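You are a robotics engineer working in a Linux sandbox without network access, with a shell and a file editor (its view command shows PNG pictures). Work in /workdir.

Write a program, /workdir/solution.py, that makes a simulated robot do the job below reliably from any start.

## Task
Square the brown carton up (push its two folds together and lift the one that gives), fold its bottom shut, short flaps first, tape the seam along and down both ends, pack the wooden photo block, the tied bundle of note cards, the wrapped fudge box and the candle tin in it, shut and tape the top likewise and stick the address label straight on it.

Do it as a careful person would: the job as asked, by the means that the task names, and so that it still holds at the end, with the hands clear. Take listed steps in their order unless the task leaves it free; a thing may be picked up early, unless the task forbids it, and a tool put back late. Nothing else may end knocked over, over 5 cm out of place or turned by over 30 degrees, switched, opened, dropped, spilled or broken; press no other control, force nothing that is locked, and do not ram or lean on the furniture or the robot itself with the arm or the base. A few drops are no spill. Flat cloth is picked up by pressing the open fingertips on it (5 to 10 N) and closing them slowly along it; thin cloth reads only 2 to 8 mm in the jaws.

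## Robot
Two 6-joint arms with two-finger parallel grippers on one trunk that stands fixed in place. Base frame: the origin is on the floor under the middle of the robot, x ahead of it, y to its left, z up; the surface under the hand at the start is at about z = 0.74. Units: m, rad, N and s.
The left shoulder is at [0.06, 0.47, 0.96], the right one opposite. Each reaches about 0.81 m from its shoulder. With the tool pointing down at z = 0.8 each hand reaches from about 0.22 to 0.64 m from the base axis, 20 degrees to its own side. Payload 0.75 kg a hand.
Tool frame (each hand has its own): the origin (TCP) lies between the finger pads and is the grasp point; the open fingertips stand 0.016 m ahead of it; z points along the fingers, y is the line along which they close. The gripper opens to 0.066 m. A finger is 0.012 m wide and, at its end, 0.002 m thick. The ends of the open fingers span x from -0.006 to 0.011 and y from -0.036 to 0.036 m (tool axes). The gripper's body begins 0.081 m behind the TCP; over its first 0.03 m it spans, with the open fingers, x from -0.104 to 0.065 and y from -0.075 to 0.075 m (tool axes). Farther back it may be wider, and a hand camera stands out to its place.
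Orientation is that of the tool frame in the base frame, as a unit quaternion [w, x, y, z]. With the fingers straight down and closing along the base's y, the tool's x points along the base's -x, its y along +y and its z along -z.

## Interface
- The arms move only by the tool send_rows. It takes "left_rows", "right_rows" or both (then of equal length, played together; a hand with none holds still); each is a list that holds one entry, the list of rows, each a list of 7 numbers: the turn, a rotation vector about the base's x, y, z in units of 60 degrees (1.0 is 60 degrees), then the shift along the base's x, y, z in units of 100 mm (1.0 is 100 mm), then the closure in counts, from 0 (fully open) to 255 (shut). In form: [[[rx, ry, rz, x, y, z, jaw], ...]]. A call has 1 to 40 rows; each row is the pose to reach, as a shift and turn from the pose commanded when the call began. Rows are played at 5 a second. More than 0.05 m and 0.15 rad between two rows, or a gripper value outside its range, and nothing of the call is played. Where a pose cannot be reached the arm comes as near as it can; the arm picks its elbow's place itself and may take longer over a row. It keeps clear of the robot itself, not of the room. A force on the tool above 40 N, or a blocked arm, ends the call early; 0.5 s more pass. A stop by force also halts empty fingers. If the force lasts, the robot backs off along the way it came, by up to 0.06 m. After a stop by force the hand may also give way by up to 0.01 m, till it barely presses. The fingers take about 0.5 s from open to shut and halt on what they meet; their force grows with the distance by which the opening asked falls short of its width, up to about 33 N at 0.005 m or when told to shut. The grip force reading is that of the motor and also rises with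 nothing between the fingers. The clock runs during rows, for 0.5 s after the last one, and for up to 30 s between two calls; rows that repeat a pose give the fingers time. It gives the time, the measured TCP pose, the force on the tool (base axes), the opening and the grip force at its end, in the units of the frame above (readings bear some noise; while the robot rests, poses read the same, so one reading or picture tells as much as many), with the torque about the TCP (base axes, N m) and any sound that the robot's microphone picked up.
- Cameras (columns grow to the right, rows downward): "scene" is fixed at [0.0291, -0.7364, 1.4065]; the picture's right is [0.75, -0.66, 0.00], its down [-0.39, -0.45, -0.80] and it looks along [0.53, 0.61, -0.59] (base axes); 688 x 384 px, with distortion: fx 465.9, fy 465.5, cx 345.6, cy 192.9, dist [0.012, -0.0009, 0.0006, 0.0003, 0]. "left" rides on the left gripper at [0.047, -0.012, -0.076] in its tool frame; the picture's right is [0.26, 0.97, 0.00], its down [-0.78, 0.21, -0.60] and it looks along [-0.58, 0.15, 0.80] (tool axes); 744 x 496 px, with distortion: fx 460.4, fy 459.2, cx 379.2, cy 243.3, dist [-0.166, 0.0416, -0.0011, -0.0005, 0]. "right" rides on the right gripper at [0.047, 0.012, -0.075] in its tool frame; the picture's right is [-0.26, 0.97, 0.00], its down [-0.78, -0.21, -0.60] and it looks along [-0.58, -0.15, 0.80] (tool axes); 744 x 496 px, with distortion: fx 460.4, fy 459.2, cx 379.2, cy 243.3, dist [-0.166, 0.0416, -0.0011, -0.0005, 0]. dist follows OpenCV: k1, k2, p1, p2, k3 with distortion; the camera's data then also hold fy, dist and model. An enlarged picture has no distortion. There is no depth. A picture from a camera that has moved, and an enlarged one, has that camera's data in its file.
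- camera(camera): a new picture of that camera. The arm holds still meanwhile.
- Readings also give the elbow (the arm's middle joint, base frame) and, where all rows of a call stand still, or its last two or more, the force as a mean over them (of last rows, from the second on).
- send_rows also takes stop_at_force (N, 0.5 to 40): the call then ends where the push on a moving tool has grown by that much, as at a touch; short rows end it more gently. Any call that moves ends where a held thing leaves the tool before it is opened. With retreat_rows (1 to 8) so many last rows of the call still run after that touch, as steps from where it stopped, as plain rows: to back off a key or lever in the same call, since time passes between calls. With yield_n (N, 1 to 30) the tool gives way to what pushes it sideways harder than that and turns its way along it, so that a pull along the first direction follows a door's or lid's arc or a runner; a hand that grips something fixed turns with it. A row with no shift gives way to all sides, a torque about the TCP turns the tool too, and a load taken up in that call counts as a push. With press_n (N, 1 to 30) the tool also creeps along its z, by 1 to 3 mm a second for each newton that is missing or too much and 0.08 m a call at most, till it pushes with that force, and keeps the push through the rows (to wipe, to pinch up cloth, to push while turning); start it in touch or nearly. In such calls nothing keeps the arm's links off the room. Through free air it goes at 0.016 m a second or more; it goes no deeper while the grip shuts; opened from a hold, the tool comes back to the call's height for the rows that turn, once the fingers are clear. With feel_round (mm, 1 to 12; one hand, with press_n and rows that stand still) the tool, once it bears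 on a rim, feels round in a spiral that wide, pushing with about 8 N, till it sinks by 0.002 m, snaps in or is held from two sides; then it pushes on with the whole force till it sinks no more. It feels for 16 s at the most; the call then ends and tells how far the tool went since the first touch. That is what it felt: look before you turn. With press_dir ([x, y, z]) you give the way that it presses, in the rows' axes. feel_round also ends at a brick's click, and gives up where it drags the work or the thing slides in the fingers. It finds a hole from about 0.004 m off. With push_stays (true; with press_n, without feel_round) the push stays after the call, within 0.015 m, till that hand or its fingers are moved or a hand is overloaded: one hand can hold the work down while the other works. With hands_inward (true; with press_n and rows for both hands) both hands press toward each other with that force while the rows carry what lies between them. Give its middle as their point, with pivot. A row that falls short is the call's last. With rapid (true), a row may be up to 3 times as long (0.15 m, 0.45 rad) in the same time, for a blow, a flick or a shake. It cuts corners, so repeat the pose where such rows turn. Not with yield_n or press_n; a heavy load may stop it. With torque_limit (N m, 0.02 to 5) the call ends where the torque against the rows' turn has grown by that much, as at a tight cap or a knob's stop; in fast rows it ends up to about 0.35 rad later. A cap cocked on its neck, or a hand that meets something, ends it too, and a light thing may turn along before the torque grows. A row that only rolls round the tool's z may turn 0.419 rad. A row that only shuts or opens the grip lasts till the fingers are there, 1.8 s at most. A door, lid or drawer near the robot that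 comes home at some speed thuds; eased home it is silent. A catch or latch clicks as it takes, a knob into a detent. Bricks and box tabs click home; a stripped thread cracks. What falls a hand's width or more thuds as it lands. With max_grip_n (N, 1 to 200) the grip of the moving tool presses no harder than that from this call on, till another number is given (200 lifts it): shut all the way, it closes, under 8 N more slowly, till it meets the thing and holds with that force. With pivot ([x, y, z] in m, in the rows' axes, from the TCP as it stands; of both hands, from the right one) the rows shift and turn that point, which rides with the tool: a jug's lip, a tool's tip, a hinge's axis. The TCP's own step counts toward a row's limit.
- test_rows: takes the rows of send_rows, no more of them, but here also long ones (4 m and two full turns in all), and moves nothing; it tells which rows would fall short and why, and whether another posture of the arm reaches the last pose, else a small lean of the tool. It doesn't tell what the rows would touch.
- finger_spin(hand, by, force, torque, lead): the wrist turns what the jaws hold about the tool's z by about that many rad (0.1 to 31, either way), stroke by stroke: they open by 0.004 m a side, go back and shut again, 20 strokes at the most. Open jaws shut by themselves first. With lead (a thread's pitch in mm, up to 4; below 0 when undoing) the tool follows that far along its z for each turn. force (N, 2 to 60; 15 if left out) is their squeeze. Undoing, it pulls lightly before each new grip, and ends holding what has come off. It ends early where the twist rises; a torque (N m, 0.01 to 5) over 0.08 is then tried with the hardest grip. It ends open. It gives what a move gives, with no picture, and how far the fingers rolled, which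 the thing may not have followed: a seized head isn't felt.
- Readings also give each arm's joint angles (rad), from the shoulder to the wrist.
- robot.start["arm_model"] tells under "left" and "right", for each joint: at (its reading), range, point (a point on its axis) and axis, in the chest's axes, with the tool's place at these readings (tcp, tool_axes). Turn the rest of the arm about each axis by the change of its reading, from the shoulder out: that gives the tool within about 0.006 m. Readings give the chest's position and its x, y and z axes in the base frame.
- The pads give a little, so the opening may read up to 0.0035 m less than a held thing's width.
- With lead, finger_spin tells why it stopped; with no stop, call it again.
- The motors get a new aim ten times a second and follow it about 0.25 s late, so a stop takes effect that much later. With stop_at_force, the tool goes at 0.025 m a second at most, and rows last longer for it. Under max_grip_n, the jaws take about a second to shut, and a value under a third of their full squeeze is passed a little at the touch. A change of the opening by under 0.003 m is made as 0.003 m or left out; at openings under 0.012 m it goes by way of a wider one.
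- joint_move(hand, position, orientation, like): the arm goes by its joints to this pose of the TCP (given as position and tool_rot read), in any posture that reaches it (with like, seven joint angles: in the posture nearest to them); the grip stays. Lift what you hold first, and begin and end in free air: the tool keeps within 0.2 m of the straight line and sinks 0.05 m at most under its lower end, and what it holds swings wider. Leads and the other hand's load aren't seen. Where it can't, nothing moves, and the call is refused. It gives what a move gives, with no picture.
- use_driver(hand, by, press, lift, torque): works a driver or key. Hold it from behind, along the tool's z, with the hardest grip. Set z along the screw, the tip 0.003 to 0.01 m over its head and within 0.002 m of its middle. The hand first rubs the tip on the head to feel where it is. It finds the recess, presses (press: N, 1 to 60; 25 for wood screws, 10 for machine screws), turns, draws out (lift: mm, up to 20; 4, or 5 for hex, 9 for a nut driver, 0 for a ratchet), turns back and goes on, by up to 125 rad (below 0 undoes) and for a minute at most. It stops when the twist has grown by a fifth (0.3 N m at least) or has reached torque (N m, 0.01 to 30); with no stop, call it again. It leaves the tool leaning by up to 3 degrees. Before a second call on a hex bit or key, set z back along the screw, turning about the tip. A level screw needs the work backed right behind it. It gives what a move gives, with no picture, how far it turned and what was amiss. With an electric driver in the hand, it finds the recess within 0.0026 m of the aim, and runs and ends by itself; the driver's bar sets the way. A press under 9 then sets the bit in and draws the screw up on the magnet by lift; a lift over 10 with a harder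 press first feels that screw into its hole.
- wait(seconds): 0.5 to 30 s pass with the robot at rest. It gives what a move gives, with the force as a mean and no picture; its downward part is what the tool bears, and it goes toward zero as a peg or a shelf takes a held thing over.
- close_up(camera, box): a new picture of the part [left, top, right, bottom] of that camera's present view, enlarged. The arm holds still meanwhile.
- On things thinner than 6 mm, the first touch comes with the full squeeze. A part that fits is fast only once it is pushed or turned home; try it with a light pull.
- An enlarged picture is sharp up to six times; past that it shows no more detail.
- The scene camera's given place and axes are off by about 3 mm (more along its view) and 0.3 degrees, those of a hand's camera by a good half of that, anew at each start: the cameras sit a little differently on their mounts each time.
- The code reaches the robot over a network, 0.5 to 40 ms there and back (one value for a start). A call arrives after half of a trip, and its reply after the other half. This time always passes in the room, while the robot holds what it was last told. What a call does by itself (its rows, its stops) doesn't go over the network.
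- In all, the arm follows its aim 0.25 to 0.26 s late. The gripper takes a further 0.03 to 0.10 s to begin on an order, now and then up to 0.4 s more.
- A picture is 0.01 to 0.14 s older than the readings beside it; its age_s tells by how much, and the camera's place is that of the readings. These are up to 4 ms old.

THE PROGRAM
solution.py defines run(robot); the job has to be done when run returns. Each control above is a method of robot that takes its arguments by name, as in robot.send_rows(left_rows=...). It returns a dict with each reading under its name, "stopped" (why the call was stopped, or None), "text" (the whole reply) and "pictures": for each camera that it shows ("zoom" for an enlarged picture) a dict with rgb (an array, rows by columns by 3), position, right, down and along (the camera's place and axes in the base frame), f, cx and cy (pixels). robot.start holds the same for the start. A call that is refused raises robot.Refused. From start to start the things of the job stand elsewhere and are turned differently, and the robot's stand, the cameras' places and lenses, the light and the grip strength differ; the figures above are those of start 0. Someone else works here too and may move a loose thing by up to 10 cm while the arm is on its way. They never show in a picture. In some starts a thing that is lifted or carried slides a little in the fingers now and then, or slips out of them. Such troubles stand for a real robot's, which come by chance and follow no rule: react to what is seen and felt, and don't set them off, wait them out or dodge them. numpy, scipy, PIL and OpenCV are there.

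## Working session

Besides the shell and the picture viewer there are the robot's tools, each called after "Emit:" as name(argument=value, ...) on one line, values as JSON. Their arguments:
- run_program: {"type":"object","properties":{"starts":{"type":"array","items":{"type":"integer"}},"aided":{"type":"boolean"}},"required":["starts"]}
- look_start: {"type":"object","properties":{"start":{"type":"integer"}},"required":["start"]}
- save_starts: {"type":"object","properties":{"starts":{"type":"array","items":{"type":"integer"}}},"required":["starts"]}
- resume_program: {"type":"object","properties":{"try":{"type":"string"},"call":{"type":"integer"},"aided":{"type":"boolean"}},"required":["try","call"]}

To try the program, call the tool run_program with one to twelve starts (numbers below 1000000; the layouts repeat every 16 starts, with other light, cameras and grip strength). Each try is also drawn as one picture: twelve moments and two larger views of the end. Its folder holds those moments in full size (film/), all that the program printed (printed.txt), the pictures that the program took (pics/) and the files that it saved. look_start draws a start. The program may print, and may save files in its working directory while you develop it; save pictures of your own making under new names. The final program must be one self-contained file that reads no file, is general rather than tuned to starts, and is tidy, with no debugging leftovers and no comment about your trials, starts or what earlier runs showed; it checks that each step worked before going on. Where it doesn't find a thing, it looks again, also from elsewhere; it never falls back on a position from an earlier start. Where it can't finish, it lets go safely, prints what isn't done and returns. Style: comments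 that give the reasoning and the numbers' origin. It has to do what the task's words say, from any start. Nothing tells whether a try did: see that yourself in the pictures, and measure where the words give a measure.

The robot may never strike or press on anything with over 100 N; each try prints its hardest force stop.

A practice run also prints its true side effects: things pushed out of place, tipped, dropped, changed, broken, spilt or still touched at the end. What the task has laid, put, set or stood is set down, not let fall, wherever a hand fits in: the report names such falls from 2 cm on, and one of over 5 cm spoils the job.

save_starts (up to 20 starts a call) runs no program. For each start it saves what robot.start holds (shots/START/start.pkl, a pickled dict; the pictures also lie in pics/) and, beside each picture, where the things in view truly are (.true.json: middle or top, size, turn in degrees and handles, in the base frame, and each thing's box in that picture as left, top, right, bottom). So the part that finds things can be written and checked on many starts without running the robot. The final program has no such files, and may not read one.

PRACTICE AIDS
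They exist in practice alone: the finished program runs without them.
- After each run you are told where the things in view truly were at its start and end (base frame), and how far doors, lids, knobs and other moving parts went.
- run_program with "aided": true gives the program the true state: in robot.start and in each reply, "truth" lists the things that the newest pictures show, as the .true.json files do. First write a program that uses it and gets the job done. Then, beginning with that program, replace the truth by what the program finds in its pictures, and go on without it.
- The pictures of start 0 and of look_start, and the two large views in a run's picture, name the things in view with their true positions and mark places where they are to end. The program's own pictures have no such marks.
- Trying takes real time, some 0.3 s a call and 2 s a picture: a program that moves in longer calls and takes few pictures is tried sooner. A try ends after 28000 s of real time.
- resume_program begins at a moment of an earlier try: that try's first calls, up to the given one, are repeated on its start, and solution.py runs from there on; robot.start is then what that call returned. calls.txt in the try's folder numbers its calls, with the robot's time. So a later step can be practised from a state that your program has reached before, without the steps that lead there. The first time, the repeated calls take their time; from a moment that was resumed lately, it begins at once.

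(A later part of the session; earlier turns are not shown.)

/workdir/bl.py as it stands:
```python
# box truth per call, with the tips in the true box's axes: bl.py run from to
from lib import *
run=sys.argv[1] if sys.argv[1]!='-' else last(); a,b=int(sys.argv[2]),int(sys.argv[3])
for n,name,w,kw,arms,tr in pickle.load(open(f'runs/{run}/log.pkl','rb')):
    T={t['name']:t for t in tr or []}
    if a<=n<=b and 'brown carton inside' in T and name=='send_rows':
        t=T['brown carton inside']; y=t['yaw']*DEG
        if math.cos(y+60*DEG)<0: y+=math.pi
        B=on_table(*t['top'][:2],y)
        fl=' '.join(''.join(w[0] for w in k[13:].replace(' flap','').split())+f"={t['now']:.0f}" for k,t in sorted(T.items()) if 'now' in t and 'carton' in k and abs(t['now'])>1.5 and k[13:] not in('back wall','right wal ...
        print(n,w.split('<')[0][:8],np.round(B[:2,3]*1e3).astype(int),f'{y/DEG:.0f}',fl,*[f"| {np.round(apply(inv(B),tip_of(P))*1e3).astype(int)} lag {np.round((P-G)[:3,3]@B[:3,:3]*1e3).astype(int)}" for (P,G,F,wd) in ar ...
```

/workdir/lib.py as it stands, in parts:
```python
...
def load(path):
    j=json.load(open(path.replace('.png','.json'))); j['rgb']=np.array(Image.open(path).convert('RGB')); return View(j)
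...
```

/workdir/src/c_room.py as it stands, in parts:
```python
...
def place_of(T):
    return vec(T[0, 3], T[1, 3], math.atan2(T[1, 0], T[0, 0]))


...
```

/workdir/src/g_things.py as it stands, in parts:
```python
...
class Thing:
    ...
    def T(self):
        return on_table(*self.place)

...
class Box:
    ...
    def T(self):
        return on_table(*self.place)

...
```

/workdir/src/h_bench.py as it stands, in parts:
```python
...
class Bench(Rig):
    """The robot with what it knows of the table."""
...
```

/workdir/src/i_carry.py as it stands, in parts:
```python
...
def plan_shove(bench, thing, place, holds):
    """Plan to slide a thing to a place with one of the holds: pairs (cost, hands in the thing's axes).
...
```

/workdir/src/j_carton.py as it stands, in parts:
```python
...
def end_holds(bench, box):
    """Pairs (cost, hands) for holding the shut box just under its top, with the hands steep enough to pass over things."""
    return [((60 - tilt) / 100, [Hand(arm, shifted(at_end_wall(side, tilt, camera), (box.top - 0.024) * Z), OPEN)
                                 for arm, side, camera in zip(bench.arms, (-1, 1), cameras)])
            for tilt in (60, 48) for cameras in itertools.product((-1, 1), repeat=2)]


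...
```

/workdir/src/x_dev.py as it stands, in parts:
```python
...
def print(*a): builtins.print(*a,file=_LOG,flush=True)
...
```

```bash
cd /workdir && export OMP_NUM_THREADS=1 OPENBLAS_NUM_THREADS=1; cut -c1-200 runs/075_start11/out.txt; python bl.py 075_start11 299 330 | grep -v "view\|park" | sed 's/bb=.*rb=[0-9]*//' ; grep "flat" runs/065_start11/out.txt | grep work | cut -c1-300
```

```text
[225]   saw tape gun [ 0.639 -0.396 15.788] sup 0.93 col 2.57 err [ 0.7 -2.2] -0.2 @confirm<take_gun<tape_once
[232]   right holds tape gun w=0.023
[240]   saw box [ 0.385 -0.063] [-48.  88.  87.  90.  53.  53.] sup 0.91 err [3.8 1.1] -0.3 | bb=52 fb=52 lb=89 lw=88 rb=88 @find<see_box<lay_tape
[246] ! ['heard: rip'] @ roll_tape<lay_tape
[269] ! ['heard: snap'] @ roll_tape<lay_tape
[289]   saw box [ 0.388 -0.068] [-47.  88.  90.  90.  90.  90.] sup 0.71 err [4.3 1. ] 0.7 | bb=90 fb=90 lb=90 lw=88 rb=90 @find<see_box<check_tape
[295] spy  [  0.384  -0.069 -48.   ] bb=90 fb=90 lb=90 lw=88 rb=90
   tape_seam done, cpu 5
== mark 8 call 295 t 753
[309]   NOT box [ 0.39  -0.022] [-92.  88.  90.  90.  90.  90.] sup 0.27 err [69.  -5.1] -0.4 | bb=90 fb=90 lb=90 lw=88 rb=90 @find<see_box<slide_box
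[311]   saw box [ 0.322 -0.019] [-93.  88.  90.  90.  90.  90.] sup 0.63 err [ 1.4 -2.2] -0.7 | bb=90 fb=90 lb=90 lw=88 rb=90 @find<see_box<slide_box
[311] RETRY: the box doesn't follow the hands
[325]   NOT box [ 0.382 -0.021] [-91.  88.  90.  90.  90.  90.] sup 0.27 err [64.3 -1.4] -2.3 | bb=90 fb=90 lb=90 lw=88 rb=90 @find<see_box<slide_box
[327]   NOT box [ 0.321 -0.022] [-89.  88.  90.  90.  90.  90.] sup 0.57 err [ 2.7 -2.1] 0.0 | bb=90 fb=90 lb=90 lw=88 rb=90 @find<see_box<slide_box
[329]   saw box [ 0.32  -0.022] [-89.  88.  90.  90.  90.  90.] sup 0.60 err [ 2.3 -1.9] 0.1 | bb=90 fb=90 lb=90 lw=88 rb=90 @find<see_box<slide_box
[329] RETRY: the box doesn't follow the hands
[343]   NOT box [ 0.38  -0.021] [-92.  88.  90.  90.  90.  90.] sup 0.28 err [62.5 -1.5] -2.7 | bb=90 fb=90 lb=90 lw=88 rb=90 @find<see_box<slide_box
[345]   NOT box [ 0.377 -0.021] [-90.  88.  90.  90.  90.  90.] sup 0.25 err [58.5 -1.3] -1.3 | bb=90 fb=90 lb=90 lw=88 rb=90 @find<see_box<slide_box
[347]   saw box [ 0.319 -0.022] [-89.  88.  90.  90.  90.  90.] sup 0.64 err [ 1.1 -2. ] 0.1 | bb=90 fb=90 lb=90 lw=88 rb=90 @find<see_box<slide_box
[347] FAILED Failed("the box doesn't follow the hands") ['turn_over:1956', 'attempt:1409', 'slide_box:1932']
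299 clamp_en [384 -69] -48  | [-106    1  143] lag [ 0 -1 -2] | [110   5 143] lag [ 0  0 -2]
300 clamp_en [384 -69] -46  | [-104    6  142] lag [-3  0 -3] | [108   1 142] lag [ 2 -1 -3]
301 shove [321 -12] -92  | [-107   77  147] lag [-9 11  2] | [107  66 141] lag [-2 -7 -4]
302 settle [322 -12] -93  | [-107   74  147] lag [-8 11  2] | [106  67 142] lag [-2 -6 -3]
303 let_go_o [321 -17] -92  | [-107   65  143] lag [-2 -1 -2] | [107  74 144] lag [ 1  1 -1]
304 let_go_o [321 -17] -92  | [-138   62  144] lag [ 0 -2 -1] | [139  74 143] lag [ 0  0 -2]
305 let_go_o [321 -17] -92  | [-139   63  206] lag [-1 -1  1] | [139  74 204] lag [ 0  0 -1]
312 clamp_en [321 -17] -92  | [-136    2  184] lag [ 1 -1 -1] | [   6 -116  423] lag [ 0 -1 -2]
313 clamp_en [321 -17] -92  | [-135    3  185] lag [2 0 0] | [141  -1 194] lag [ 0 -1 -1]
314 clamp_en [321 -17] -92  | [-135    3  185] lag [2 0 0] | [141  -2 184] lag [ 0 -1 -1]
315 clamp_en [321 -17] -92  | [-130    1  144] lag [ 2 -2 -1] | [138   0 145] lag [2 0 0]
316 clamp_en [320 -19] -92  | [-107    2  144] lag [ 0 -2 -1] | [108   1 144] lag [ 0 -1 -1]
317 clamp_en [319 -20] -91  | [-106    7  143] lag [-1  0 -2] | [105   0 141] lag [ 3 -1 -3]
318 shove [319 -20] -89  | [-104   70  142] lag [-2 -2 -2] | [107  67 143] lag [ 2 -2 -2]
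319 let_go_o [318 -20] -89  | [-105   73  142] lag [-1 -1 -3] | [107  69 143] lag [ 0 -1 -2]
320 let_go_o [318 -20] -89  | [-136   73  145] lag [ 1 -1  0] | [139  69 143] lag [-1 -1 -1]
321 let_go_o [318 -20] -89  | [-138   74  204] lag [-1  0 -1] | [140  69 204] lag [ 0  0 -1]
330 clamp_en [318 -20] -89  | [-137    0  183] lag [ 0 -2 -1] | [ 41  40 483] lag [0 0 3]
    {'flat': [0.424, -0.06, -90.0, -65.0], 'work': [0.39, -0.06, -50.0], 'turn': [0.39, -0.02, -90.0], 'pack': [0.405, -0.21, -50.0]} 0.2940000000000001 0.4080000000000003
```

```bash
cd /workdir && export OMP_NUM_THREADS=1 OPENBLAS_NUM_THREADS=1; cat >> lib.py <<'E'
def mark(run,k):
    class U(pickle.Unpickler):
        def persistent_load(s,n): return globals()[n]
    d=Bench.__new__(Bench); d.__dict__.update(U(open(f'/workdir/runs/{run}/marks/{k}.pkl','rb')).load())
    if d.box and not hasattr(d.box,'taped'): d.box.taped=False
    return d
E
python - <<'E'
from lib import *
import lib
lib.make_room=lambda *a:None
for run in ('075_start11','065_start9','065_start8'):
    d=mark(run,8); hands,st=plan_shove(d,d.box,d.spots['turn'],end_holds(d,d.box)); print(run,d.front,d.box.place,[place_of(s) for s in st],[np.round(h.T[:3,:3],2).tolist() for h in hands])
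E
cat dry.py | head -60
```

```text
075_start11 0.2940000000000001 [ 0.3883 -0.068  -0.8249] [array([ 0.39  , -0.02  , -1.5708])] [[[-0.87, 0.0, 0.5], [0.0, 1.0, -0.0], [-0.5, 0.0, -0.87]], [[0.87, 0.0, -0.5], [0.0, -1.0, -0.0], [-0.5, 0.0, -0.87]]]
065_start9 0.25000000000000006 [ 0.3652 -0.0251 -0.8306] [array([ 0.375 , -0.02  , -1.5708])] [[[-0.87, 0.0, 0.5], [0.0, 1.0, -0.0], [-0.5, 0.0, -0.87]], [[0.87, 0.0, -0.5], [0.0, -1.0, -0.0], [-0.5, 0.0, -0.87]]]
065_start8 0.2940000000000001 [ 0.4068 -0.0599 -0.8134] [array([ 0.405 , -0.1   , -1.5708])] [[[-0.87, 0.0, 0.5], [0.0, 1.0, -0.0], [-0.5, 0.0, -0.87]], [[0.87, 0.0, -0.5], [0.0, -1.0, -0.0], [-0.5, 0.0, -0.87]]]
# kinematic dry run over the stored layouts
from lib import *
import traceback,builtins
db=pickle.load(open('/workdir/db.pkl','rb'))
def where():
    f=sys._getframe(); names=[]
    while f:
        if '/src/' in f.f_code.co_filename and f.f_code.co_filename[-11:] not in('rc/d_arm.py',): names.append(f'{f.f_code.co_name}:{f.f_lineno}')
        f=f.f_back
    return '<'.join([n for n in names if not n.startswith(('attempt','<'))][:3])
class Dry(Bench):
    verbose=False; calls=0; rows=0; pics=0; moves=0
    def call(s,name,**kw): s.calls+=1; s.heard='snap'; return {}
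    def picture(s,arm,subject): s.pics+=1; return None
    def settle(s,*a,**k): pass
    def feel(s,arm,way,most=0): s.shift(arm,Z*(TABLE-min(apply(arm.goal,finger_skin(arm.jaw))[:,2])))
    def jump(s,arm,q): arm.flip=q[4]<0; arm.command(arm.chain.fk(q)); arm.q_read=arm.q_goal-arm.offset
    def hold(s,*a): s.moves+=1; Bench.hold(s,*a)
    def recover(s,why): print('   RETRY',why); Bench.recover(s,why)
    def play(s,paths,jaws=None,**kw):
        n=max(len(p) for p in paths.values()); s.calls+=1; s.rows+=n; worst={}
        def note(k,v,lim,x=''):
            if v<lim and v<worst.get(k,(9,))[0]: worst[k]=(v,x)
        for a,j in (jaws or {}).items():
            if a.thing is None:
                a.width=j
                if j==SHUT and 'max_grip_n' in kw:
                    ys=np.arange(-a.jaw/2,a.jaw/2,0.0005); P=apply(a.goal,np.c_[0*ys,ys,0*ys+0.008]); inside=np.min([q.distance(P) for q in s.solids(s.wares+[s.box])+(put(s.gun.parts,s.gun.T) if s.gun.place is not None else [])],axis=0)<0
                    a.width=inside.sum()*0.0005
            a.jaw=j
        for i in range(n):
            for a,p in paths.items():
                q0=a.q_goal; a.command(p[min(i,len(p)-1)]); q=a.q_goal; a.q_read=q-a.offset
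                note(a.side+' jump',-np.abs(q-q0).max(),-0.4,np.round(q,2)); note(a.side+' ease',a.ease(a.goal,a.flip),0.04,np.round(q,2))
            for a in paths:
                P=a.skin(a.q,round(a.width,3)); w=where()
                note(a.side+' other arm',clearance(P,s.other(a).solids),0.008); note(a.side+' trunk',clearance(P,TRUNK),0.02); note(a.side+' backdrop',clearance(P,s.backdrop),0.008)
                if a.thing is not s.gun: note(a.side+' table',P[:,2].min()-TABLE,-0.004)
                if 'take_gun' not in w and 'return_gun' not in w: note(a.side+' gun',clearance(P,s.solids([s.gun])),0.008)
                if 'take_label' not in w: note(a.side+' feeder',clearance(P,s.solids([s.label])),0.006)
                for t in s.wares:
                    if t.place is not None and np.linalg.norm(t.place[:2]-a.tip[:2])>0.02: note(a.side+' '+t.name,clearance(P,t.solids),0.003)
                if s.box and 'shove' not in w and 'turn_over' not in w:
                    Q=apply(a.goal,np.r_[HAND_SKIN,finger_skin(round(a.width,3),0.03)]); note(a.side+' box',clearance(Q,s.box.solids[:4] if 'flaps' in w or 'tape_seam' in w else s.box.solids),0.003)
        for k,(v,x) in worst.items():
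            if (k,where()) not in s.said: s.said.add((k,where())); print(f'   {k} {v:.3f} {x} @{where()}')
Thing.check=lambda s,*a,**k:True; Box.find=lambda s,*a,**k:True
def make(n,seed=None):
    b=Dry(FakeRobot(pickle.load(open(f'/workdir/shots/{n}/start.pkl','rb')))); L=db[n]; b.said=set(); rng=np.random.default_rng(n if seed is None else seed)
    for a in b.arms:
        a.offset=rng.normal(0,1,6)*ARM_SPREAD[:6]; a.rest(); a.command(PARK[a.side]); a.q_read=a.q_goal-a.offset
    for t in b.wares+[b.flat,b.gun,b.label]:
        t.place=L[t.name].copy()
        if seed is not None: t.place+=rng.normal(0,1,3)*(0.003,0.003,0.02)
    b.wares[3].place[2]=0
    import lib
    vals=[L['front'],L['edge'],L['back']]; lib.straight_edge=lambda *a:(vals.pop(0),1); find_things(b,None,None)
    return b
def draw(b,title):
    im=np.full((220,400,3),255,np.uint8); S=340; px=lambda p:(int((0.43-p[1])*S),int((0.8-p[0])*S))
```

```bash
cd /workdir; ls; wc -l src/*; cat src/j_carton.py
```

```text
bl.py
build.sh
chk.py
dall.sh
db.pkl
des.py
dry.py
dv.py
ed.py
ex
film.py
fit.py
g.py
gl.py
gunlib.py
last.sh
layouts.py
lg.py
lib.py
mk.sh
mkdb.py
mont.py
old
orth.py
pics
runs
s1.py
s2.py
s3.py
s4.py
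s5.py
s6.py
sfm.py
shots
solution.py
src
start0
stiff.py
t1.py
t2.py
v
vw.py
vz.py
   126 src/a_base.py
    34 src/b_cam.py
    67 src/c_kin.py
   119 src/c_room.py
   258 src/d_arm.py
   188 src/e_calib.py
   165 src/f_sight.py
   213 src/g_things.py
   305 src/h_bench.py
   157 src/i_carry.py
   333 src/j_carton.py
   203 src/k_tape.py
    74 src/l_pack.py
    92 src/m_label.py
    77 src/w_main.py
   100 src/x_dev.py
  2511 total


PUSH_LINE = -0.02  # the folds are pushed here, a little toward the bottom flaps, so that the hands end high enough
HOOK = vec(0, -OPEN / 2, TIP)  # the open right hand works with this fingertip


def at_left_fold(x, z):
    return hand_at((x, PUSH_LINE, z), -30, 0, -X)


def at_right_fold(x, z):
    """The lean lifts the other finger 19 mm, clear of the carton."""
    return hand_at((x, PUSH_LINE, z), 17, 0, -X) @ pose((0, OPEN / 2, 0))


def diagonal(corner):
    """The distance between the two folds when the walls meet at this angle (degrees)."""
    return math.sqrt(0.2 ** 2 + 0.14 ** 2 + 2 * 0.2 * 0.14 * math.cos(corner * DEG))


def by_the_folds(stance, extra=0.005):
    """Both tool poses that hold the open carton between the fingertips, by its two folds.

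    A stance is: the corner's angle; the middle's x, y, z; the diagonal's yaw and slope; the roll about it; how far
    each hand leans off it within the carton's section; how far both lean along the folds. Angles are in degrees.
    """
    corner, x, y, z, *angles = stance
    yaw, slope, roll, lean_left, lean_right, rise = np.multiply(angles, DEG)
    M = pose((x, y, z), rot_z(yaw) @ rot_y(-slope) @ rot_x(-roll))
    half = (diagonal(corner) + extra) / 2
    left, right = (M @ at_tip(side * half * X, rot_y(-side * lean) @ rot_z(-side * rise) @ aim(-side * X, side * Z))
                   for side, lean in ((-1, lean_left), (1, lean_right)))
    return left, right @ pose((0, OPEN / 2, 0))


def standing_up(spot):
    """The stances from just off the table to standing on its top flaps, and the one that bends the corners."""
    x, y, yaw = spot[0], spot[1] + 0.02, spot[3] / DEG
    low = TABLE + 0.118 - PUSH_LINE
    return [vec(*s) for s in ((65, x, y, TABLE + 0.1, -90, 0, 0, 50, 45, 0), (65, x, y, TABLE + 0.19, -90, 0, 20, 15, 15, 0),
                              (65, x, y, TABLE + 0.19, -90, 0, 90, 0, 0, 8), (70, x, y, low, yaw, 0, 90, 0, 0, 8),
                              (133, x, y, low, yaw, 0, 90, 0, 0, 8))]


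def box_in_stance(stance):
    box = Box((0, 0, 0), RIM_BOTTOM_UP)
    box.corner = stance[0] * DEG
    to_fold = LONG * X + WIDE * heading(box.corner)
    box.place = vec(stance[1], stance[2], stance[4] * DEG - math.atan2(to_fold[1], to_fold[0]))
    return box


def squaring_sweep(bench, spot):
    F, stances = on_table(*spot[:3]), standing_up(spot)
    pairs = [(F @ at_left_fold(-0.184, 0), F @ at_right_fold(0.184, 0)), (F @ at_left_fold(-0.17, 0), F @ at_right_fold(0.11, 0.115))]
    pairs += [by_the_folds(a + (b - a) * s) for a, b in zip(stances, stances[1:]) for s in (0, 0.5, 1)]
    hands = [hand for left, right in pairs for hand in (Hand(bench.left, left), Hand(bench.right, right, OPEN))]
    return Sweep(hands, put(bench.flat.parts, F) + bench.solids(map(box_in_stance, stances[-2:])))


def choose_flat_spot(bench):
    """x, y and yaw of the flat carton, and the yaw of its diagonal once it stands."""
    options = [(2 * abs(x - bench.front - 0.13) + (y + 0.3) + abs(turn) / 200 + abs(yaw + 75) / 300, (x, y, (turn - 90) * DEG, yaw * DEG))
               for x in bench.front + vec(0.11, 0.13, 0.15, 0.17) for y in np.arange(-0.3, -0.04, 0.02)
               for turn in (-10, 0, 10) for yaw in (-85, -75, -65)]
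    return choose(options, lambda spot: squaring_sweep(bench, spot).merit(bench.fixtures()), "squaring the carton")


def see_flat(bench):
    middle = bench.flat.T[:3, 3]
    bench.confirm(bench.flat, bench.view([bench.right], bench.flat, middle, vec(-0.25, -0.1, 1), 0.38))


def drag_flat(bench):
    """Press the open fingertips on the flat carton and draw it to where both hands get at its folds."""
    flat, arm, place = bench.flat, bench.right, bench.spots["flat"][:3]
    if not is_at(flat, place):
        holds = [(lean / 100, [Hand(arm, hand_at((0, 0, 0.006), 0, -lean, closing), OPEN)])
                 for lean in (0, 10, 20) for closing in (X, -X)]
        (hand,), stations = plan_shove(bench, flat, place, holds)
        bench.park(bench.left)
        see_flat(bench)
        bench.travel(arm, shifted(flat.T @ hand.T, 0.04 * Z), jaw=OPEN)
        arm.push = -10 * Z
        bench.go(arm, flat.T @ hand.T, step=0.01)
        shove(bench, flat, [hand], stations)
        arm.push = np.zeros(3)
        bench.shift(arm, 0.05 * Z)
    see_flat(bench)
    if not is_at(flat, place, 1.5):
        raise Failed("the flat carton doesn't follow the fingers")


def lift_fold(bench):
    """Push the folds together. The right one gives: it is led up along its arc till the walls stand at 55 degrees."""
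    left, right, F = bench.left, bench.right, bench.flat.T
    bench.travel(left, F @ at_left_fold(-0.182, 0.06), jaw=SHUT)
    bench.travel(right, F @ at_right_fold(0.182, 0.06), jaw=OPEN)
    bench.both(F @ at_left_fold(-0.182, 0.001), F @ at_right_fold(0.182, 0.005), step=0.01)
    # Only a push on the upper of the two layers lifts the fold, so the height is felt right here.
    bench.feel(right, -Z)
    level = apply(right.pose, HOOK)[2] - TABLE + 0.0078
    bench.go(right, F @ at_right_fold(0.182, level + 0.008), step=0.008)
    bench.go(right, F @ at_right_fold(0.182, level), step=0.008)
    bench.settle(right, within=0.0005)
    bench.both(F @ at_left_fold(-0.172, 0.001), F @ at_right_fold(0.168, level), step=0.004)
    right.push_at = HOOK
    left.push, right.push = F[:3, :3] @ vec(22, 0, -2), F[:3, :3] @ vec(-22, 0, 0)
    bench.both(left.goal, right.goal)
    crease = apply(inv(F), left.tip)[0] + 0.2015  # between the long wall, which stays down, and the one that rises
    for start, end, force in ((2, 10, 22), (10, 20, 14), (20, 35, 8), (35, 55, 3)):
        middle = (start + end) / 2 * DEG
        right.push = -force * F[:3, :3] @ vec(math.cos(middle), 0, math.sin(middle))
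        left.push = F[:3, :3] @ vec(force * math.cos(middle), 0, -2)
        arc = [F @ at_right_fold(crease + 0.138 * math.cos(a), CARD + 0.138 * math.sin(a))
               for a in np.linspace(start, end, (end - start) // 3 + 1)[1:] * DEG]
        bench.play({left: [left.goal], right: arc})
    left.push = right.push = np.zeros(3)


def change_stance(bench, a, b, extra):
    pairs = [by_the_folds(a + (b - a) * s, extra) for s in np.linspace(0, 1, 15)[1:]]
    bench.play(dict(zip(bench.arms, zip(*pairs))))


def square_up(bench):
    """Open the carton, stand it bottom up and bend its corners so far that they spring back to square."""
    left, right, spot = bench.left, bench.right, bench.spots["flat"]
    make_room(bench, squaring_sweep(bench, spot))
    bench.attempt(drag_flat)
    lift_fold(bench)
    a, b = left.tip, apply(right.pose, HOOK)
    way, extra = unit(b - a), np.linalg.norm(b - a) - diagonal(55)
    slope = math.asin(way[2]) / DEG
    stances = [vec(55, *(a + b) / 2, math.atan2(way[1], way[0]) / DEG, slope, 0, 60 + slope, 73 - slope, 0)]
    stances += standing_up(spot)
    for a, b in zip(stances, stances[1:]):
        change_stance(bench, a, b, extra)
    bench.call("wait", seconds=6)
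    change_stance(bench, stances[-1], stances[-2], extra)
    bench.both(shifted(left.goal, 0.15 * Z), shifted(right.goal, 0.15 * Z))
    right.push_at = vec(0, 0, TIP)
    bench.flat.place, bench.box = None, box_in_stance(np.r_[92, stances[-1][1:]])
    bench.see_box(0.04)


def pull_box(bench, place):
    """Pinch the right short flap, which stands up, and slide the box to a place."""
    box, arm = bench.box, bench.right
    if not is_at(box, place):
        holds = [(abs(lean - 10) / 100, [Hand(arm, hand_at((LONG, 0, box.rim + 0.036), 0, -lean, closing), 0.04)])
                 for lean in (0, 10, 20) for closing in (X, -X)]
        (hand,), stations = plan_shove(bench, box, place, holds)
        bench.park(bench.left)
        bench.travel(arm, shifted(box.T @ hand.T, 0.06 * Z), jaw=0.04)
        bench.go(arm, box.T @ hand.T, step=0.015)
        bench.grip(arm, SHUT, max_grip_n=200)
        if 0.0007 < arm.width < 0.007:
            shove(bench, box, [hand], stations)
        bench.grip(arm, 0.03)
        bench.shift(arm, 0.06 * Z)
        bench.see_box()
    if not is_at(box, place):
        raise Failed("the box doesn't follow the fingers")


# The flaps' angles, and the pushes that their creases take there at 0.05 m out.
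SHORT_FOLD = [(0, 6), (16, 8), (33, 8), (50, 9), (67, 9), (84, 8), (98, 7), (110, 6), (122, 6), (134, 6), (145, 6), (155, 6)]
LONG_FOLD = [(-55, 5), (-45, 5), (-33, 6), (-20, 6), (-5, 6), (10, 6), (25, 8), (40, 9), (55, 10), (68, 9), (80, 8), (90, 6)]
SPREAD = [(0, -5), (-13, -7), (-26, -7), (-39, -7), (-52, -7), (-65, -7), (-78, -7), (-90, -6), (-98, -6), (-105, -5)]


def beside_flap(crease, rim, angle, out, off):
    """How far from the box's middle and how high a point lies that is `out` along a flap and `off` outside it."""
    a = angle * DEG
    return crease - out * math.sin(a) + off * math.cos(a), rim + out * math.cos(a) + off * math.sin(a)


def on_short_flap(rim, side, angle):
    """The hands stand upright in the end, with just room for both; the camera is kept off the long flap."""
    x, z = beside_flap(0.098, rim - 0.004, angle, np.interp(angle, (45, 90, 140), (0.056, 0.042, 0.04)), 0.006)
    return hand_at((side * x, 0.015, z), side * np.interp(angle, (0, 90, 130, 150), (40, 30, 16, 8)), -6, -X)


def on_long_flap(rim, side, angle):
    """The left hand has the far flap. A flap that is spread wide is taken by its edge, with the finger's flank."""
    y, z = beside_flap(0.069, rim, angle, np.interp(angle, (-70, -25), (0.062, 0.055)), np.interp(angle, (-70, -25), (0.018, 0.006)))
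    return hand_at((side * np.interp(angle, (50, 90), (0, 0.008)), -side * y, z), side * 35, -side * 33, side * Y)


def in_long_flap(rim, side, angle):
    y, z = beside_flap(0.069, rim, angle, 0.052, -0.006)
    return hand_at((0, -side * y, z), side * np.interp(angle, (-90, 0), (10, 24)), side * np.interp(angle, (-90, 0), (-10, 0)), -side * Y)


def flap_sweep(bench, box, on_flap, angles):
    hands = [Hand(arm, box.T @ on_flap(box.rim, side, a)) for a in angles for arm, side in zip(bench.arms, (-1, 1))]
    return Sweep(hands, box.solids + [FOOT.moved(box.T)])


def turn_flaps(bench, on_flap, outward, start, stages, back):
    """Both hands turn two facing flaps at once, so that the box stays put, and hold them till the creases yield.

    `outward` points to the right hand's flap; the stages are (angle, push) pairs, a row each. They are played in one
    quick go: an open box that is squeezed end to end for some seconds creeps out of square and slips away.
    """
    B, rim, sides = bench.box.T, bench.box.rim, dict(zip(bench.arms, (-1, 1)))

    def arc(stages):
        paths = {arm: [B @ on_flap(rim, side, a) for a, _ in stages] for arm, side in sides.items()}
        pushes = {arm: [-push * B[:3, :3] @ (side * outward * math.cos(a * DEG) + Z * math.sin(a * DEG))
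                        for a, push in stages] for arm, side in sides.items()}
        bench.play(paths, pushes=pushes)

    def above(arm, angle):
        return B @ shifted(on_flap(rim, sides[arm], angle), vec(0.025 * sides[arm], 0, 0.06))

    for arm in sides:
        bench.travel(arm, above(arm, start), jaw=SHUT)
    bench.both(*(B @ on_flap(rim, side, start) for side in sides.values()), step=0.015)
    # Up to where the flaps stand there is nothing to push yet.
    arc([(a, push * np.clip(abs(a - start) / 30 - 0.4, 0, 1)) for a, push in stages if (a - start) * push > 0])
    bench.call("wait", seconds=6)
    arc([(a, 0) for a in np.linspace(stages[-1][0], back, 11)[1:]])
    bench.both(*(above(arm, back) for arm in sides))


def fold_short_flaps(bench):
    """A crease keeps about 0.6 of the angle at which it was held, so the flaps are pushed well into the box."""
    box = bench.box
    turn_flaps(bench, on_short_flap, X, box.flaps[:2].min() / DEG - 16, SHORT_FOLD, 60)
    box.flaps[:2] = 89 * DEG
    bench.see_box(loose=(0, 1))
    if box.flaps[:2].min() < 84 * DEG:
        raise Failed("the short flaps spring back")


def fold_long_flaps(bench):
    """These can't go past flat, so they come back to about 50 degrees: far enough to be pressed shut from above."""
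    box = bench.box
    turn_flaps(bench, on_long_flap, -Y, box.flaps[2:].min() / DEG - 15, LONG_FOLD, 30)
    box.flaps[2:] = 50 * DEG
    bench.see_box(loose=(2, 3))
    if box.flaps[2:].min() < 38 * DEG:
        raise Failed("the long flaps spring back")


def spread_long_flaps(bench):
    """The hand's camera and bracket need the room when it reaches to the box's floor."""
    box = bench.box
    turn_flaps(bench, in_long_flap, -Y, box.flaps[2:].max() / DEG + 12, SPREAD, -30)
    box.flaps[2:] = -60 * DEG
    bench.see_box(loose=(2, 3))
    if box.flaps[2:].max() > -50 * DEG:
        raise Failed("the long flaps don't stay open")


def at_end_wall(side, tilt, camera, off=0.0):
    """An open hand end-on against an end wall, in axes whose origin lies between the two hands."""
    way = -vec(side * math.cos(tilt * DEG), 0, math.sin(tilt * DEG))
    return at_tip(side * (LONG + CARD / 2 + off) * X, aim(way, camera * side * Y))


def clamp_ends(bench, hands, push):
    """Bring both hands to the end walls; `hands` are in the box's axes."""
    B = bench.box.T
    for hand, side in zip(hands, (-1, 1)):
        bench.travel(hand.arm, B @ shifted(hand.T, vec(0.035 * side, 0, 0.04)), jaw=OPEN)
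    for off, step in ((0.03, 0.025), (0.004, 0.01)):
        bench.both(*(B @ shifted(hand.T, off * side * X) for hand, side in zip(hands, (-1, 1))), step=step)
    bench.left.push, bench.right.push = push * B[:3, 0], -push * B[:3, 0]
    bench.both(*(B @ hand.T for hand in hands), step=0.002)


def let_go_of_ends(bench):
    along = bench.box.T[:3, 0]
    bench.left.push = bench.right.push = np.zeros(3)
    for d, step in ((0.002 * along, 0.002), (0.033 * along, 0.012)):
        bench.both(shifted(bench.left.goal, -d), shifted(bench.right.goal, d), step=step)
    bench.both(*(shifted(arm.goal, 0.06 * Z) for arm in bench.arms))


def end_holds(bench, box):
    """Pairs (cost, hands) for holding the shut box just under its top, with the hands steep enough to pass over things."""
    return [((60 - tilt) / 100, [Hand(arm, shifted(at_end_wall(side, tilt, camera), (box.top - 0.024) * Z), OPEN)
                                 for arm, side, camera in zip(bench.arms, (-1, 1), cameras)])
            for tilt in (60, 48) for cameras in itertools.product((-1, 1), repeat=2)]


def slide_box(bench, place):
    """Slide the shut box between both hands."""
    box = bench.box
    if not is_at(box, place):
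        hands, stations = plan_shove(bench, box, place, end_holds(bench, box))
        clamp_ends(bench, hands, 7)
        shove(bench, box, hands, stations)
        let_go_of_ends(bench)
        bench.see_box()
    if not is_at(box, place):
        raise Failed("the box doesn't follow the hands")


# Turning over: the hands' height, the roll about the line between them, and their tilt, which keeps the brackets
# and then the cameras off the table. The box's corners swing 0.127 m from that line.
TURNING = [(0.105, 0, 8), (0.145, 0, 5), (0.145, 90, 0), (0.145, 180, -5), (0.08, 180, -8), (0.064, 180, -8)]


def turning_hands(place, height, roll, tilt):
    M = on_table(*place, height) @ pose(R=rot_x(roll * DEG))
    return [M @ at_end_wall(side, tilt, 1) for side in (-1, 1)]


def turning_sweep(bench, place):
    B, hands = on_table(*place), []
    for stage in TURNING + [(0.145, 45, 3), (0.145, 135, -3)]:
        for arm, side, T in zip(bench.arms, (-1, 1), turning_hands(place, *stage)):
            hands += [Hand(arm, shifted(T, off * side * B[:3, 0]), OPEN) for off in (0, 0.035)]
    return Sweep(hands, [block(-LONG, LONG, -WIDE - 0.015, WIDE + 0.015, 0, 0.06).moved(B),
                         block(-LONG, LONG, -0.127, 0.127, 0.06, 0.23).moved(B)])


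def turn_over(bench):
    """Take the box between both hands by its end walls, roll it half a turn and set it on its taped bottom."""
    bench.attempt(slide_box, bench.spots["turn"])
    box = bench.box
    make_room(bench, turning_sweep(bench, box.place))
    clamp_ends(bench, [Hand(arm, inv(box.T) @ T) for arm, T in zip(bench.arms, turning_hands(box.place, *TURNING[0]))], 8)
    for a, b in zip(TURNING, TURNING[1:]):
        stages = np.linspace(a, b, 15 if a[1] != b[1] else 7)[1:]
        bench.play(dict(zip(bench.arms, zip(*(turning_hands(box.place, *stage) for stage in stages)))))
    bench.box = Box(box.place, RIM_UPRIGHT)
    let_go_of_ends(bench)
    bench.see_box(loose=range(4))
```

```bash
cd /workdir; cat src/w_main.py src/x_dev.py; cat build.sh; cat bl.py
```

```text
def closing_sweep(bench, box):
    return (flap_sweep(bench, box, on_short_flap, (-18, 90, 155)) + flap_sweep(bench, box, on_long_flap, (-15, 90)) +
            taping_sweep(bench, box))


def work_sweep(bench, place):
    """Both hands work on the box at this place, bottom up and upright."""
    upright = Box(place, RIM_UPRIGHT, (0, 0, -60, -60))
    return (closing_sweep(bench, Box(place, RIM_BOTTOM_UP)) + closing_sweep(bench, upright) +
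            flap_sweep(bench, upright, in_long_flap, (12, -105)) + flap_sweep(bench, upright, on_long_flap, (-75,)))


def plan_spots(bench):
    """Choose where the carton is to be for each step: within reach, and as far right as that and the gun allow."""
    fixtures = bench.fixtures()

    def overhang(place):
        return max(0, bench.front - apply(on_table(*place), outline(LONG, WIDE, 0))[:, 0].min())

    def for_work(place):
        merit = work_sweep(bench, place).merit(bench.fixtures(bench.gun))
        try:
            return merit if merit <= 0 or plan_raising(bench, Box(place, RIM_BOTTOM_UP, (90, 90, 50, 50))) else 0
        except Failed:
            return 0

    def grid(xs, ys, yaws, cost):
        return [(cost(x, y, yaw) + 5 * overhang(place), place)
                for x in xs for y in ys for yaw in yaws for place in [vec(x, y, yaw * DEG)] if overhang(place) < 0.045]

    xs = np.arange(0.345, 0.44, 0.015)
    y_work = np.clip(bench.gun.place[1] + 0.45, -0.1, 0)
    spots = bench.spots = {"flat": choose_flat_spot(bench)}
    spots["work"] = choose(grid(xs, np.arange(-0.12, 0.05, 0.02), (-60, -50, -40), lambda x, y, yaw: 2 * abs(y - y_work) + abs(yaw + 50) / 100 + abs(x - 0.375)),
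                           for_work, "working on the box")
    spots["turn"] = choose(grid(xs, np.arange(-0.2, 0.01, 0.02), (-90,), lambda x, y, yaw: abs(y - spots["work"][1] + 0.04) + abs(x - 0.4)),
                           lambda place: turning_sweep(bench, place).merit(fixtures), "turning the box over")
    spots["pack"] = choose(grid(xs, np.arange(-0.27, -0.05, 0.02), (-90, -70, -50), lambda x, y, yaw: 2 * (y + 0.27) + abs(yaw + 50) / 200 + abs(x - 0.39)),
                           lambda place: packing_sweep(bench, Box(place, RIM_UPRIGHT, (0, 0, -60, -60))).merit(fixtures), "packing")
    stations = [box_in_stance(standing_up(spots["flat"])[-2]).T, on_table(*spots["work"]), on_table(*spots["turn"])]
    moves = Sweep([], [FOOT.moved(F) for a, b in zip(stations, stations[1:]) for F in line(a, b, 0.04, 0.2)] +
                  [block(-0.13, 0.13, -0.17, 0.17, 0, 0.01).moved(on_table(*spots["pack"]))])  # a hand must get at the wares
    sweeps = squaring_sweep(bench, spots["flat"]), work_sweep(bench, spots["work"]), turning_sweep(bench, spots["turn"]), moves
    bench.wanted = np.concatenate([sweep.low for sweep in sweeps])


def bring_to_work(bench):
    bench.attempt(pull_box, bench.spots["work"])
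    make_room(bench, closing_sweep(bench, bench.box))


def shut_flaps(bench):
    bench.attempt(fold_short_flaps)
    bench.attempt(fold_long_flaps)


STEPS = [("finding the things", [survey, touch_table, plan_spots]),
         ("squaring the carton", [clear_table, square_up]),
         ("folding its bottom shut", [bring_to_work, shut_flaps]),
         ("taping the bottom", [tape_seam]),
         ("packing", [turn_over, open_up, pack_all]),
         ("shutting the top", [bring_to_work, shut_flaps]),
         ("taping the top", [tape_seam]),
         ("sticking the label on", [stick_label, Bench.park])]


def run(robot):
    bench = Bench(robot)
    for k, (_, actions) in enumerate(STEPS):
        try:
            for action in actions:
                action(bench)
        except (Failed, robot.Refused) as why:
            print(f"Stopped, as {why}. Not done: {', '.join(name for name, _ in STEPS[k:])}.")
            return


import pickle, builtins, os, time, traceback, sys
np.set_printoptions(suppress=True,precision=4,linewidth=200)
_LOG=open('out.txt','w')
def print(*a): builtins.print(*a,file=_LOG,flush=True)
RESUME=None; STOP=99; main=None; SPY=True
_D=None
class _P(pickle.Pickler):
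    def persistent_id(s,o): return o.__name__ if isinstance(o,type) and globals().get(o.__name__) is o and o.__module__=='<run_path>' else None
class _U(pickle.Unpickler):
    def persistent_load(s,n): return globals()[n]
def where(n=2):
    f=sys._getframe(1); names=[]
    while f:
        c=f.f_code.co_name
        if c not in('call','play','go','both','shift','grip','swing','look','placed','attempt','where','check','accept','_accept','_baccept','recover','travel','run','picture') and not c.startswith(('<','_')) and f.f_code.co_filename==where.__code__.co_filename: names.append(c)
        f=f.f_back
    return '<'.join(names[:n])
TRUE={'photo block':'wooden photo block','note cards':'tied bundle of note cards','fudge box':'wrapped fudge box','candle tin':'candle tin','tape gun':'red tape gun','address label':'address label'}
def true_place(d,name):
    t=d.truth.get(TRUE.get(name))
    if name=='box':
        t=d.truth.get('brown carton inside')
        return t and vec(*t['top'][:2],t['yaw']*DEG)
    if not t: return None
    T=pose(t['centre'],rot_z(t['yaw']*DEG))
    if name=='tape gun': T=T@pose((0.1455,-0.0475,0))
    if name=='address label': T=T@pose(R=rot_z(math.pi/2))
    return place_of(T)
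def _err(name,p):
    t=true_place(_D,name)
    return '' if t is None else f' err {np.round((p[:2]-t[:2])*1e3,1)} {wrap(p[2]-t[2],math.pi)/DEG:.1f}'
def flapstate(d):
    return ' '.join(''.join(w[0] for w in k[13:].replace(' flap','').split())+f"={t['now']:.0f}" for k,t in sorted(d.truth.items()) if 'now' in t and 'carton' in k and abs(t['now'])>1.5 and k[13:] not in('back wall','right wall'))
_ta,_ba=Thing.accept,Box.accept
def _accept(s,fit,colour):
    ok=_ta(s,fit,colour); print(f'[{_D.n}]   {"saw" if ok else "NOT"} {s.name} {np.round(fit.p*(1,1,1/DEG),3)} sup {fit.support:.2f} col {colour:.2f}{_err(s.name,fit.p)} @{where(3)}'); return ok
def _baccept(s,fit):
    ok=_ba(s,fit); print(f'[{_D.n}]   {"saw" if ok else "NOT"} box {np.round(fit.p[:2],3)} {np.round(fit.p[2:]/DEG)} sup {fit.support:.2f}{_err("box",fit.p)} | {flapstate(_D)} @{where(3)}'); return ok
Thing.accept,Box.accept=_accept,_baccept
class Dev(Bench):
    def __init__(s,robot):
        s.n=0; s.truth={}; s.now={}; s.log=[]; s.last=robot.start; s.mem={}; s.k=0; s.t=0; s.said=None
        Bench.__init__(s,robot); s.note(robot.start)
    def note(s,r):
        if r.get('truth'): s.now={t['name']:t for t in r['truth']}; s.truth.update(s.now)
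    def call(s,name,**kw):
        s.n+=1
        try: r=Bench.call(s,name,**kw)
        except s.robot.Refused as e: print(f'[{s.n}] REFUSED {name} {e} @{where()}'); raise
        s.last=r; s.note(r)
        ex=[l for l in r['text'].split('\n') if not l.startswith(('left_','right_','chest','time','left joints','right joints','stops so far'))]
        if ex and name not in('camera','close_up'):
            key=(ex[0][:10],where())
            if key!=s.said: print(f'[{s.n}] !',[e[:260] for e in ex],'@',where())
            s.said=key
        if 'time' in r: s.t=r['time']
        s.log.append((s.n,name,where(3),{k:v for k,v in kw.items() if 'rows' not in k},[(a.pose,a.goal,a.force,a.width) for a in s.arms],r.get('truth')))
        return r
    def recover(s,why): print(f'[{s.n}] RETRY: {why}'); Bench.recover(s,why)
    def hold(s,arm,thing,*a): print(f'[{s.n}]   {arm.side} holds {thing.name} w={arm.width}'); Bench.hold(s,arm,thing,*a)
    def placed(s,view,source):
        v=Bench.placed(s,view,source); d=dict(v.__dict__); d['arm']=source and source.side; d['truth']=s.now; d['mount']=source and source.mount
        d['hands']=[(a.q.copy(),a.width) for a in s.arms]; d['where']=where(3); d['poses']=[a.pose for a in s.arms]
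        d['box']=s.box and (s.box.state,s.box.rim); d['grey']=source and s.grey.get(source.side); d['table']=TABLE
        d['rgb']=cv2.imencode('.png',v.rgb)[1]; os.makedirs('views',exist_ok=True); pickle.dump(d,open(f'views/{s.n:04d}.pkl','wb')); return v
    def show(s,a,tag='',F=np.eye(4)):
        e=rotvec(a.pose[:3,:3]@a.goal[:3,:3].T)/DEG
        print(f"[{s.n}] {tag} {a.side[0]} tip={np.round(apply(inv(F),a.tip),4)} lag={np.round(a.lag@F[:3,:3]*1000,1)} rot={np.round(e,1)} F={np.round(a.force@F[:3,:3],1)} w={a.width}")
    def mark(s,name):
        st={k:v for k,v in s.__dict__.items() if k not in('robot','log','last')}
        os.makedirs('marks',exist_ok=True); f=open(f'marks/{name}.pkl','wb'); _P(f).dump(st); f.close(); print('== mark',name,'call',s.n,'t',round(s.t))
    def spy(s,tag=''):
        v=s.look(None); t=true_place(s,'box'); print(f'[{s.n}] spy',tag,t is not None and np.round(t*(1,1,1/DEG),3),flapstate(s)); return v
def upgrade(d):
    for old,new in zip(d.wares+[d.flat,d.gun,d.label],wares()+[flat_carton(),tape_gun(),address_label()]):
        place=old.place; old.__dict__.update(new.__dict__); old.place=place
def steps(d,stop=99):
    acts=[a for _,acts in STEPS for a in acts]
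    while d.k<min(stop,len(acts)):
        t0=time.process_time(); a=acts[d.k]; a(d); d.k+=1
        if a is plan_spots: print('   ',{k:np.round(np.multiply(v,(1,1,1/DEG,1/DEG)[:len(v)]),3).tolist() for k,v in d.spots.items()},d.front,d.edge)
        if SPY and d.k>3: d.spy()
        print(f'   {a.__name__} done, cpu {time.process_time()-t0:.0f}'); d.mark(d.k)
def run(robot):
    global _D
    if RESUME:
        c=[_U(open(f'/workdir/runs/{r}/marks/{m}.pkl','rb')).load() for r,m in (RESUME if isinstance(RESUME,list) else [RESUME])]
        d=Dev.__new__(Dev); d.__dict__.update(min(c,key=lambda st:abs(st['t']-robot.start.get('time',0))+1e3*np.linalg.norm(st['left'].read[:3,3]-robot.start.get('left_position',0)))); d.robot=robot; d.log=[]; d.last=robot.start; d.said=None
        if d.box and not hasattr(d.box,'taped'): d.box.taped=False
        upgrade(d)
    else: d=Dev(robot)
    _D=d
    try:
        if main: main(d,d.left,d.right)
        else: steps(d,STOP)
        print('END')
    except Exception as e: print(f'[{d.n}] FAILED',repr(e),[f'{f.name}:{f.lineno}' for f in traceback.extract_tb(e.__traceback__)][2:])
    finally: pickle.dump(d.log,open('log.pkl','wb'))
#!/bin/bash
cd /workdir; cat src/[a-w]_*.py src/x_dev.py $1 > solution.py; python3 -c "compile(open('solution.py').read(),'s','exec')"
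# box truth per call, with the tips in the true box's axes: bl.py run from to
from lib import *
run=sys.argv[1] if sys.argv[1]!='-' else last(); a,b=int(sys.argv[2]),int(sys.argv[3])
for n,name,w,kw,arms,tr in pickle.load(open(f'runs/{run}/log.pkl','rb')):
    T={t['name']:t for t in tr or []}
    if a<=n<=b and 'brown carton inside' in T and name=='send_rows':
        t=T['brown carton inside']; y=t['yaw']*DEG
        if math.cos(y+60*DEG)<0: y+=math.pi
        B=on_table(*t['top'][:2],y)
        fl=' '.join(''.join(w[0] for w in k[13:].replace(' flap','').split())+f"={t['now']:.0f}" for k,t in sorted(T.items()) if 'now' in t and 'carton' in k and abs(t['now'])>1.5 and k[13:] not in('back wall','right wall'))
        print(n,w.split('<')[0][:8],np.round(B[:2,3]*1e3).astype(int),f'{y/DEG:.0f}',fl,*[f"| {np.round(apply(inv(B),tip_of(P))*1e3).astype(int)} lag {np.round((P-G)[:3,3]@B[:3,:3]*1e3).astype(int)}" for (P,G,F,wd) in arms])
```

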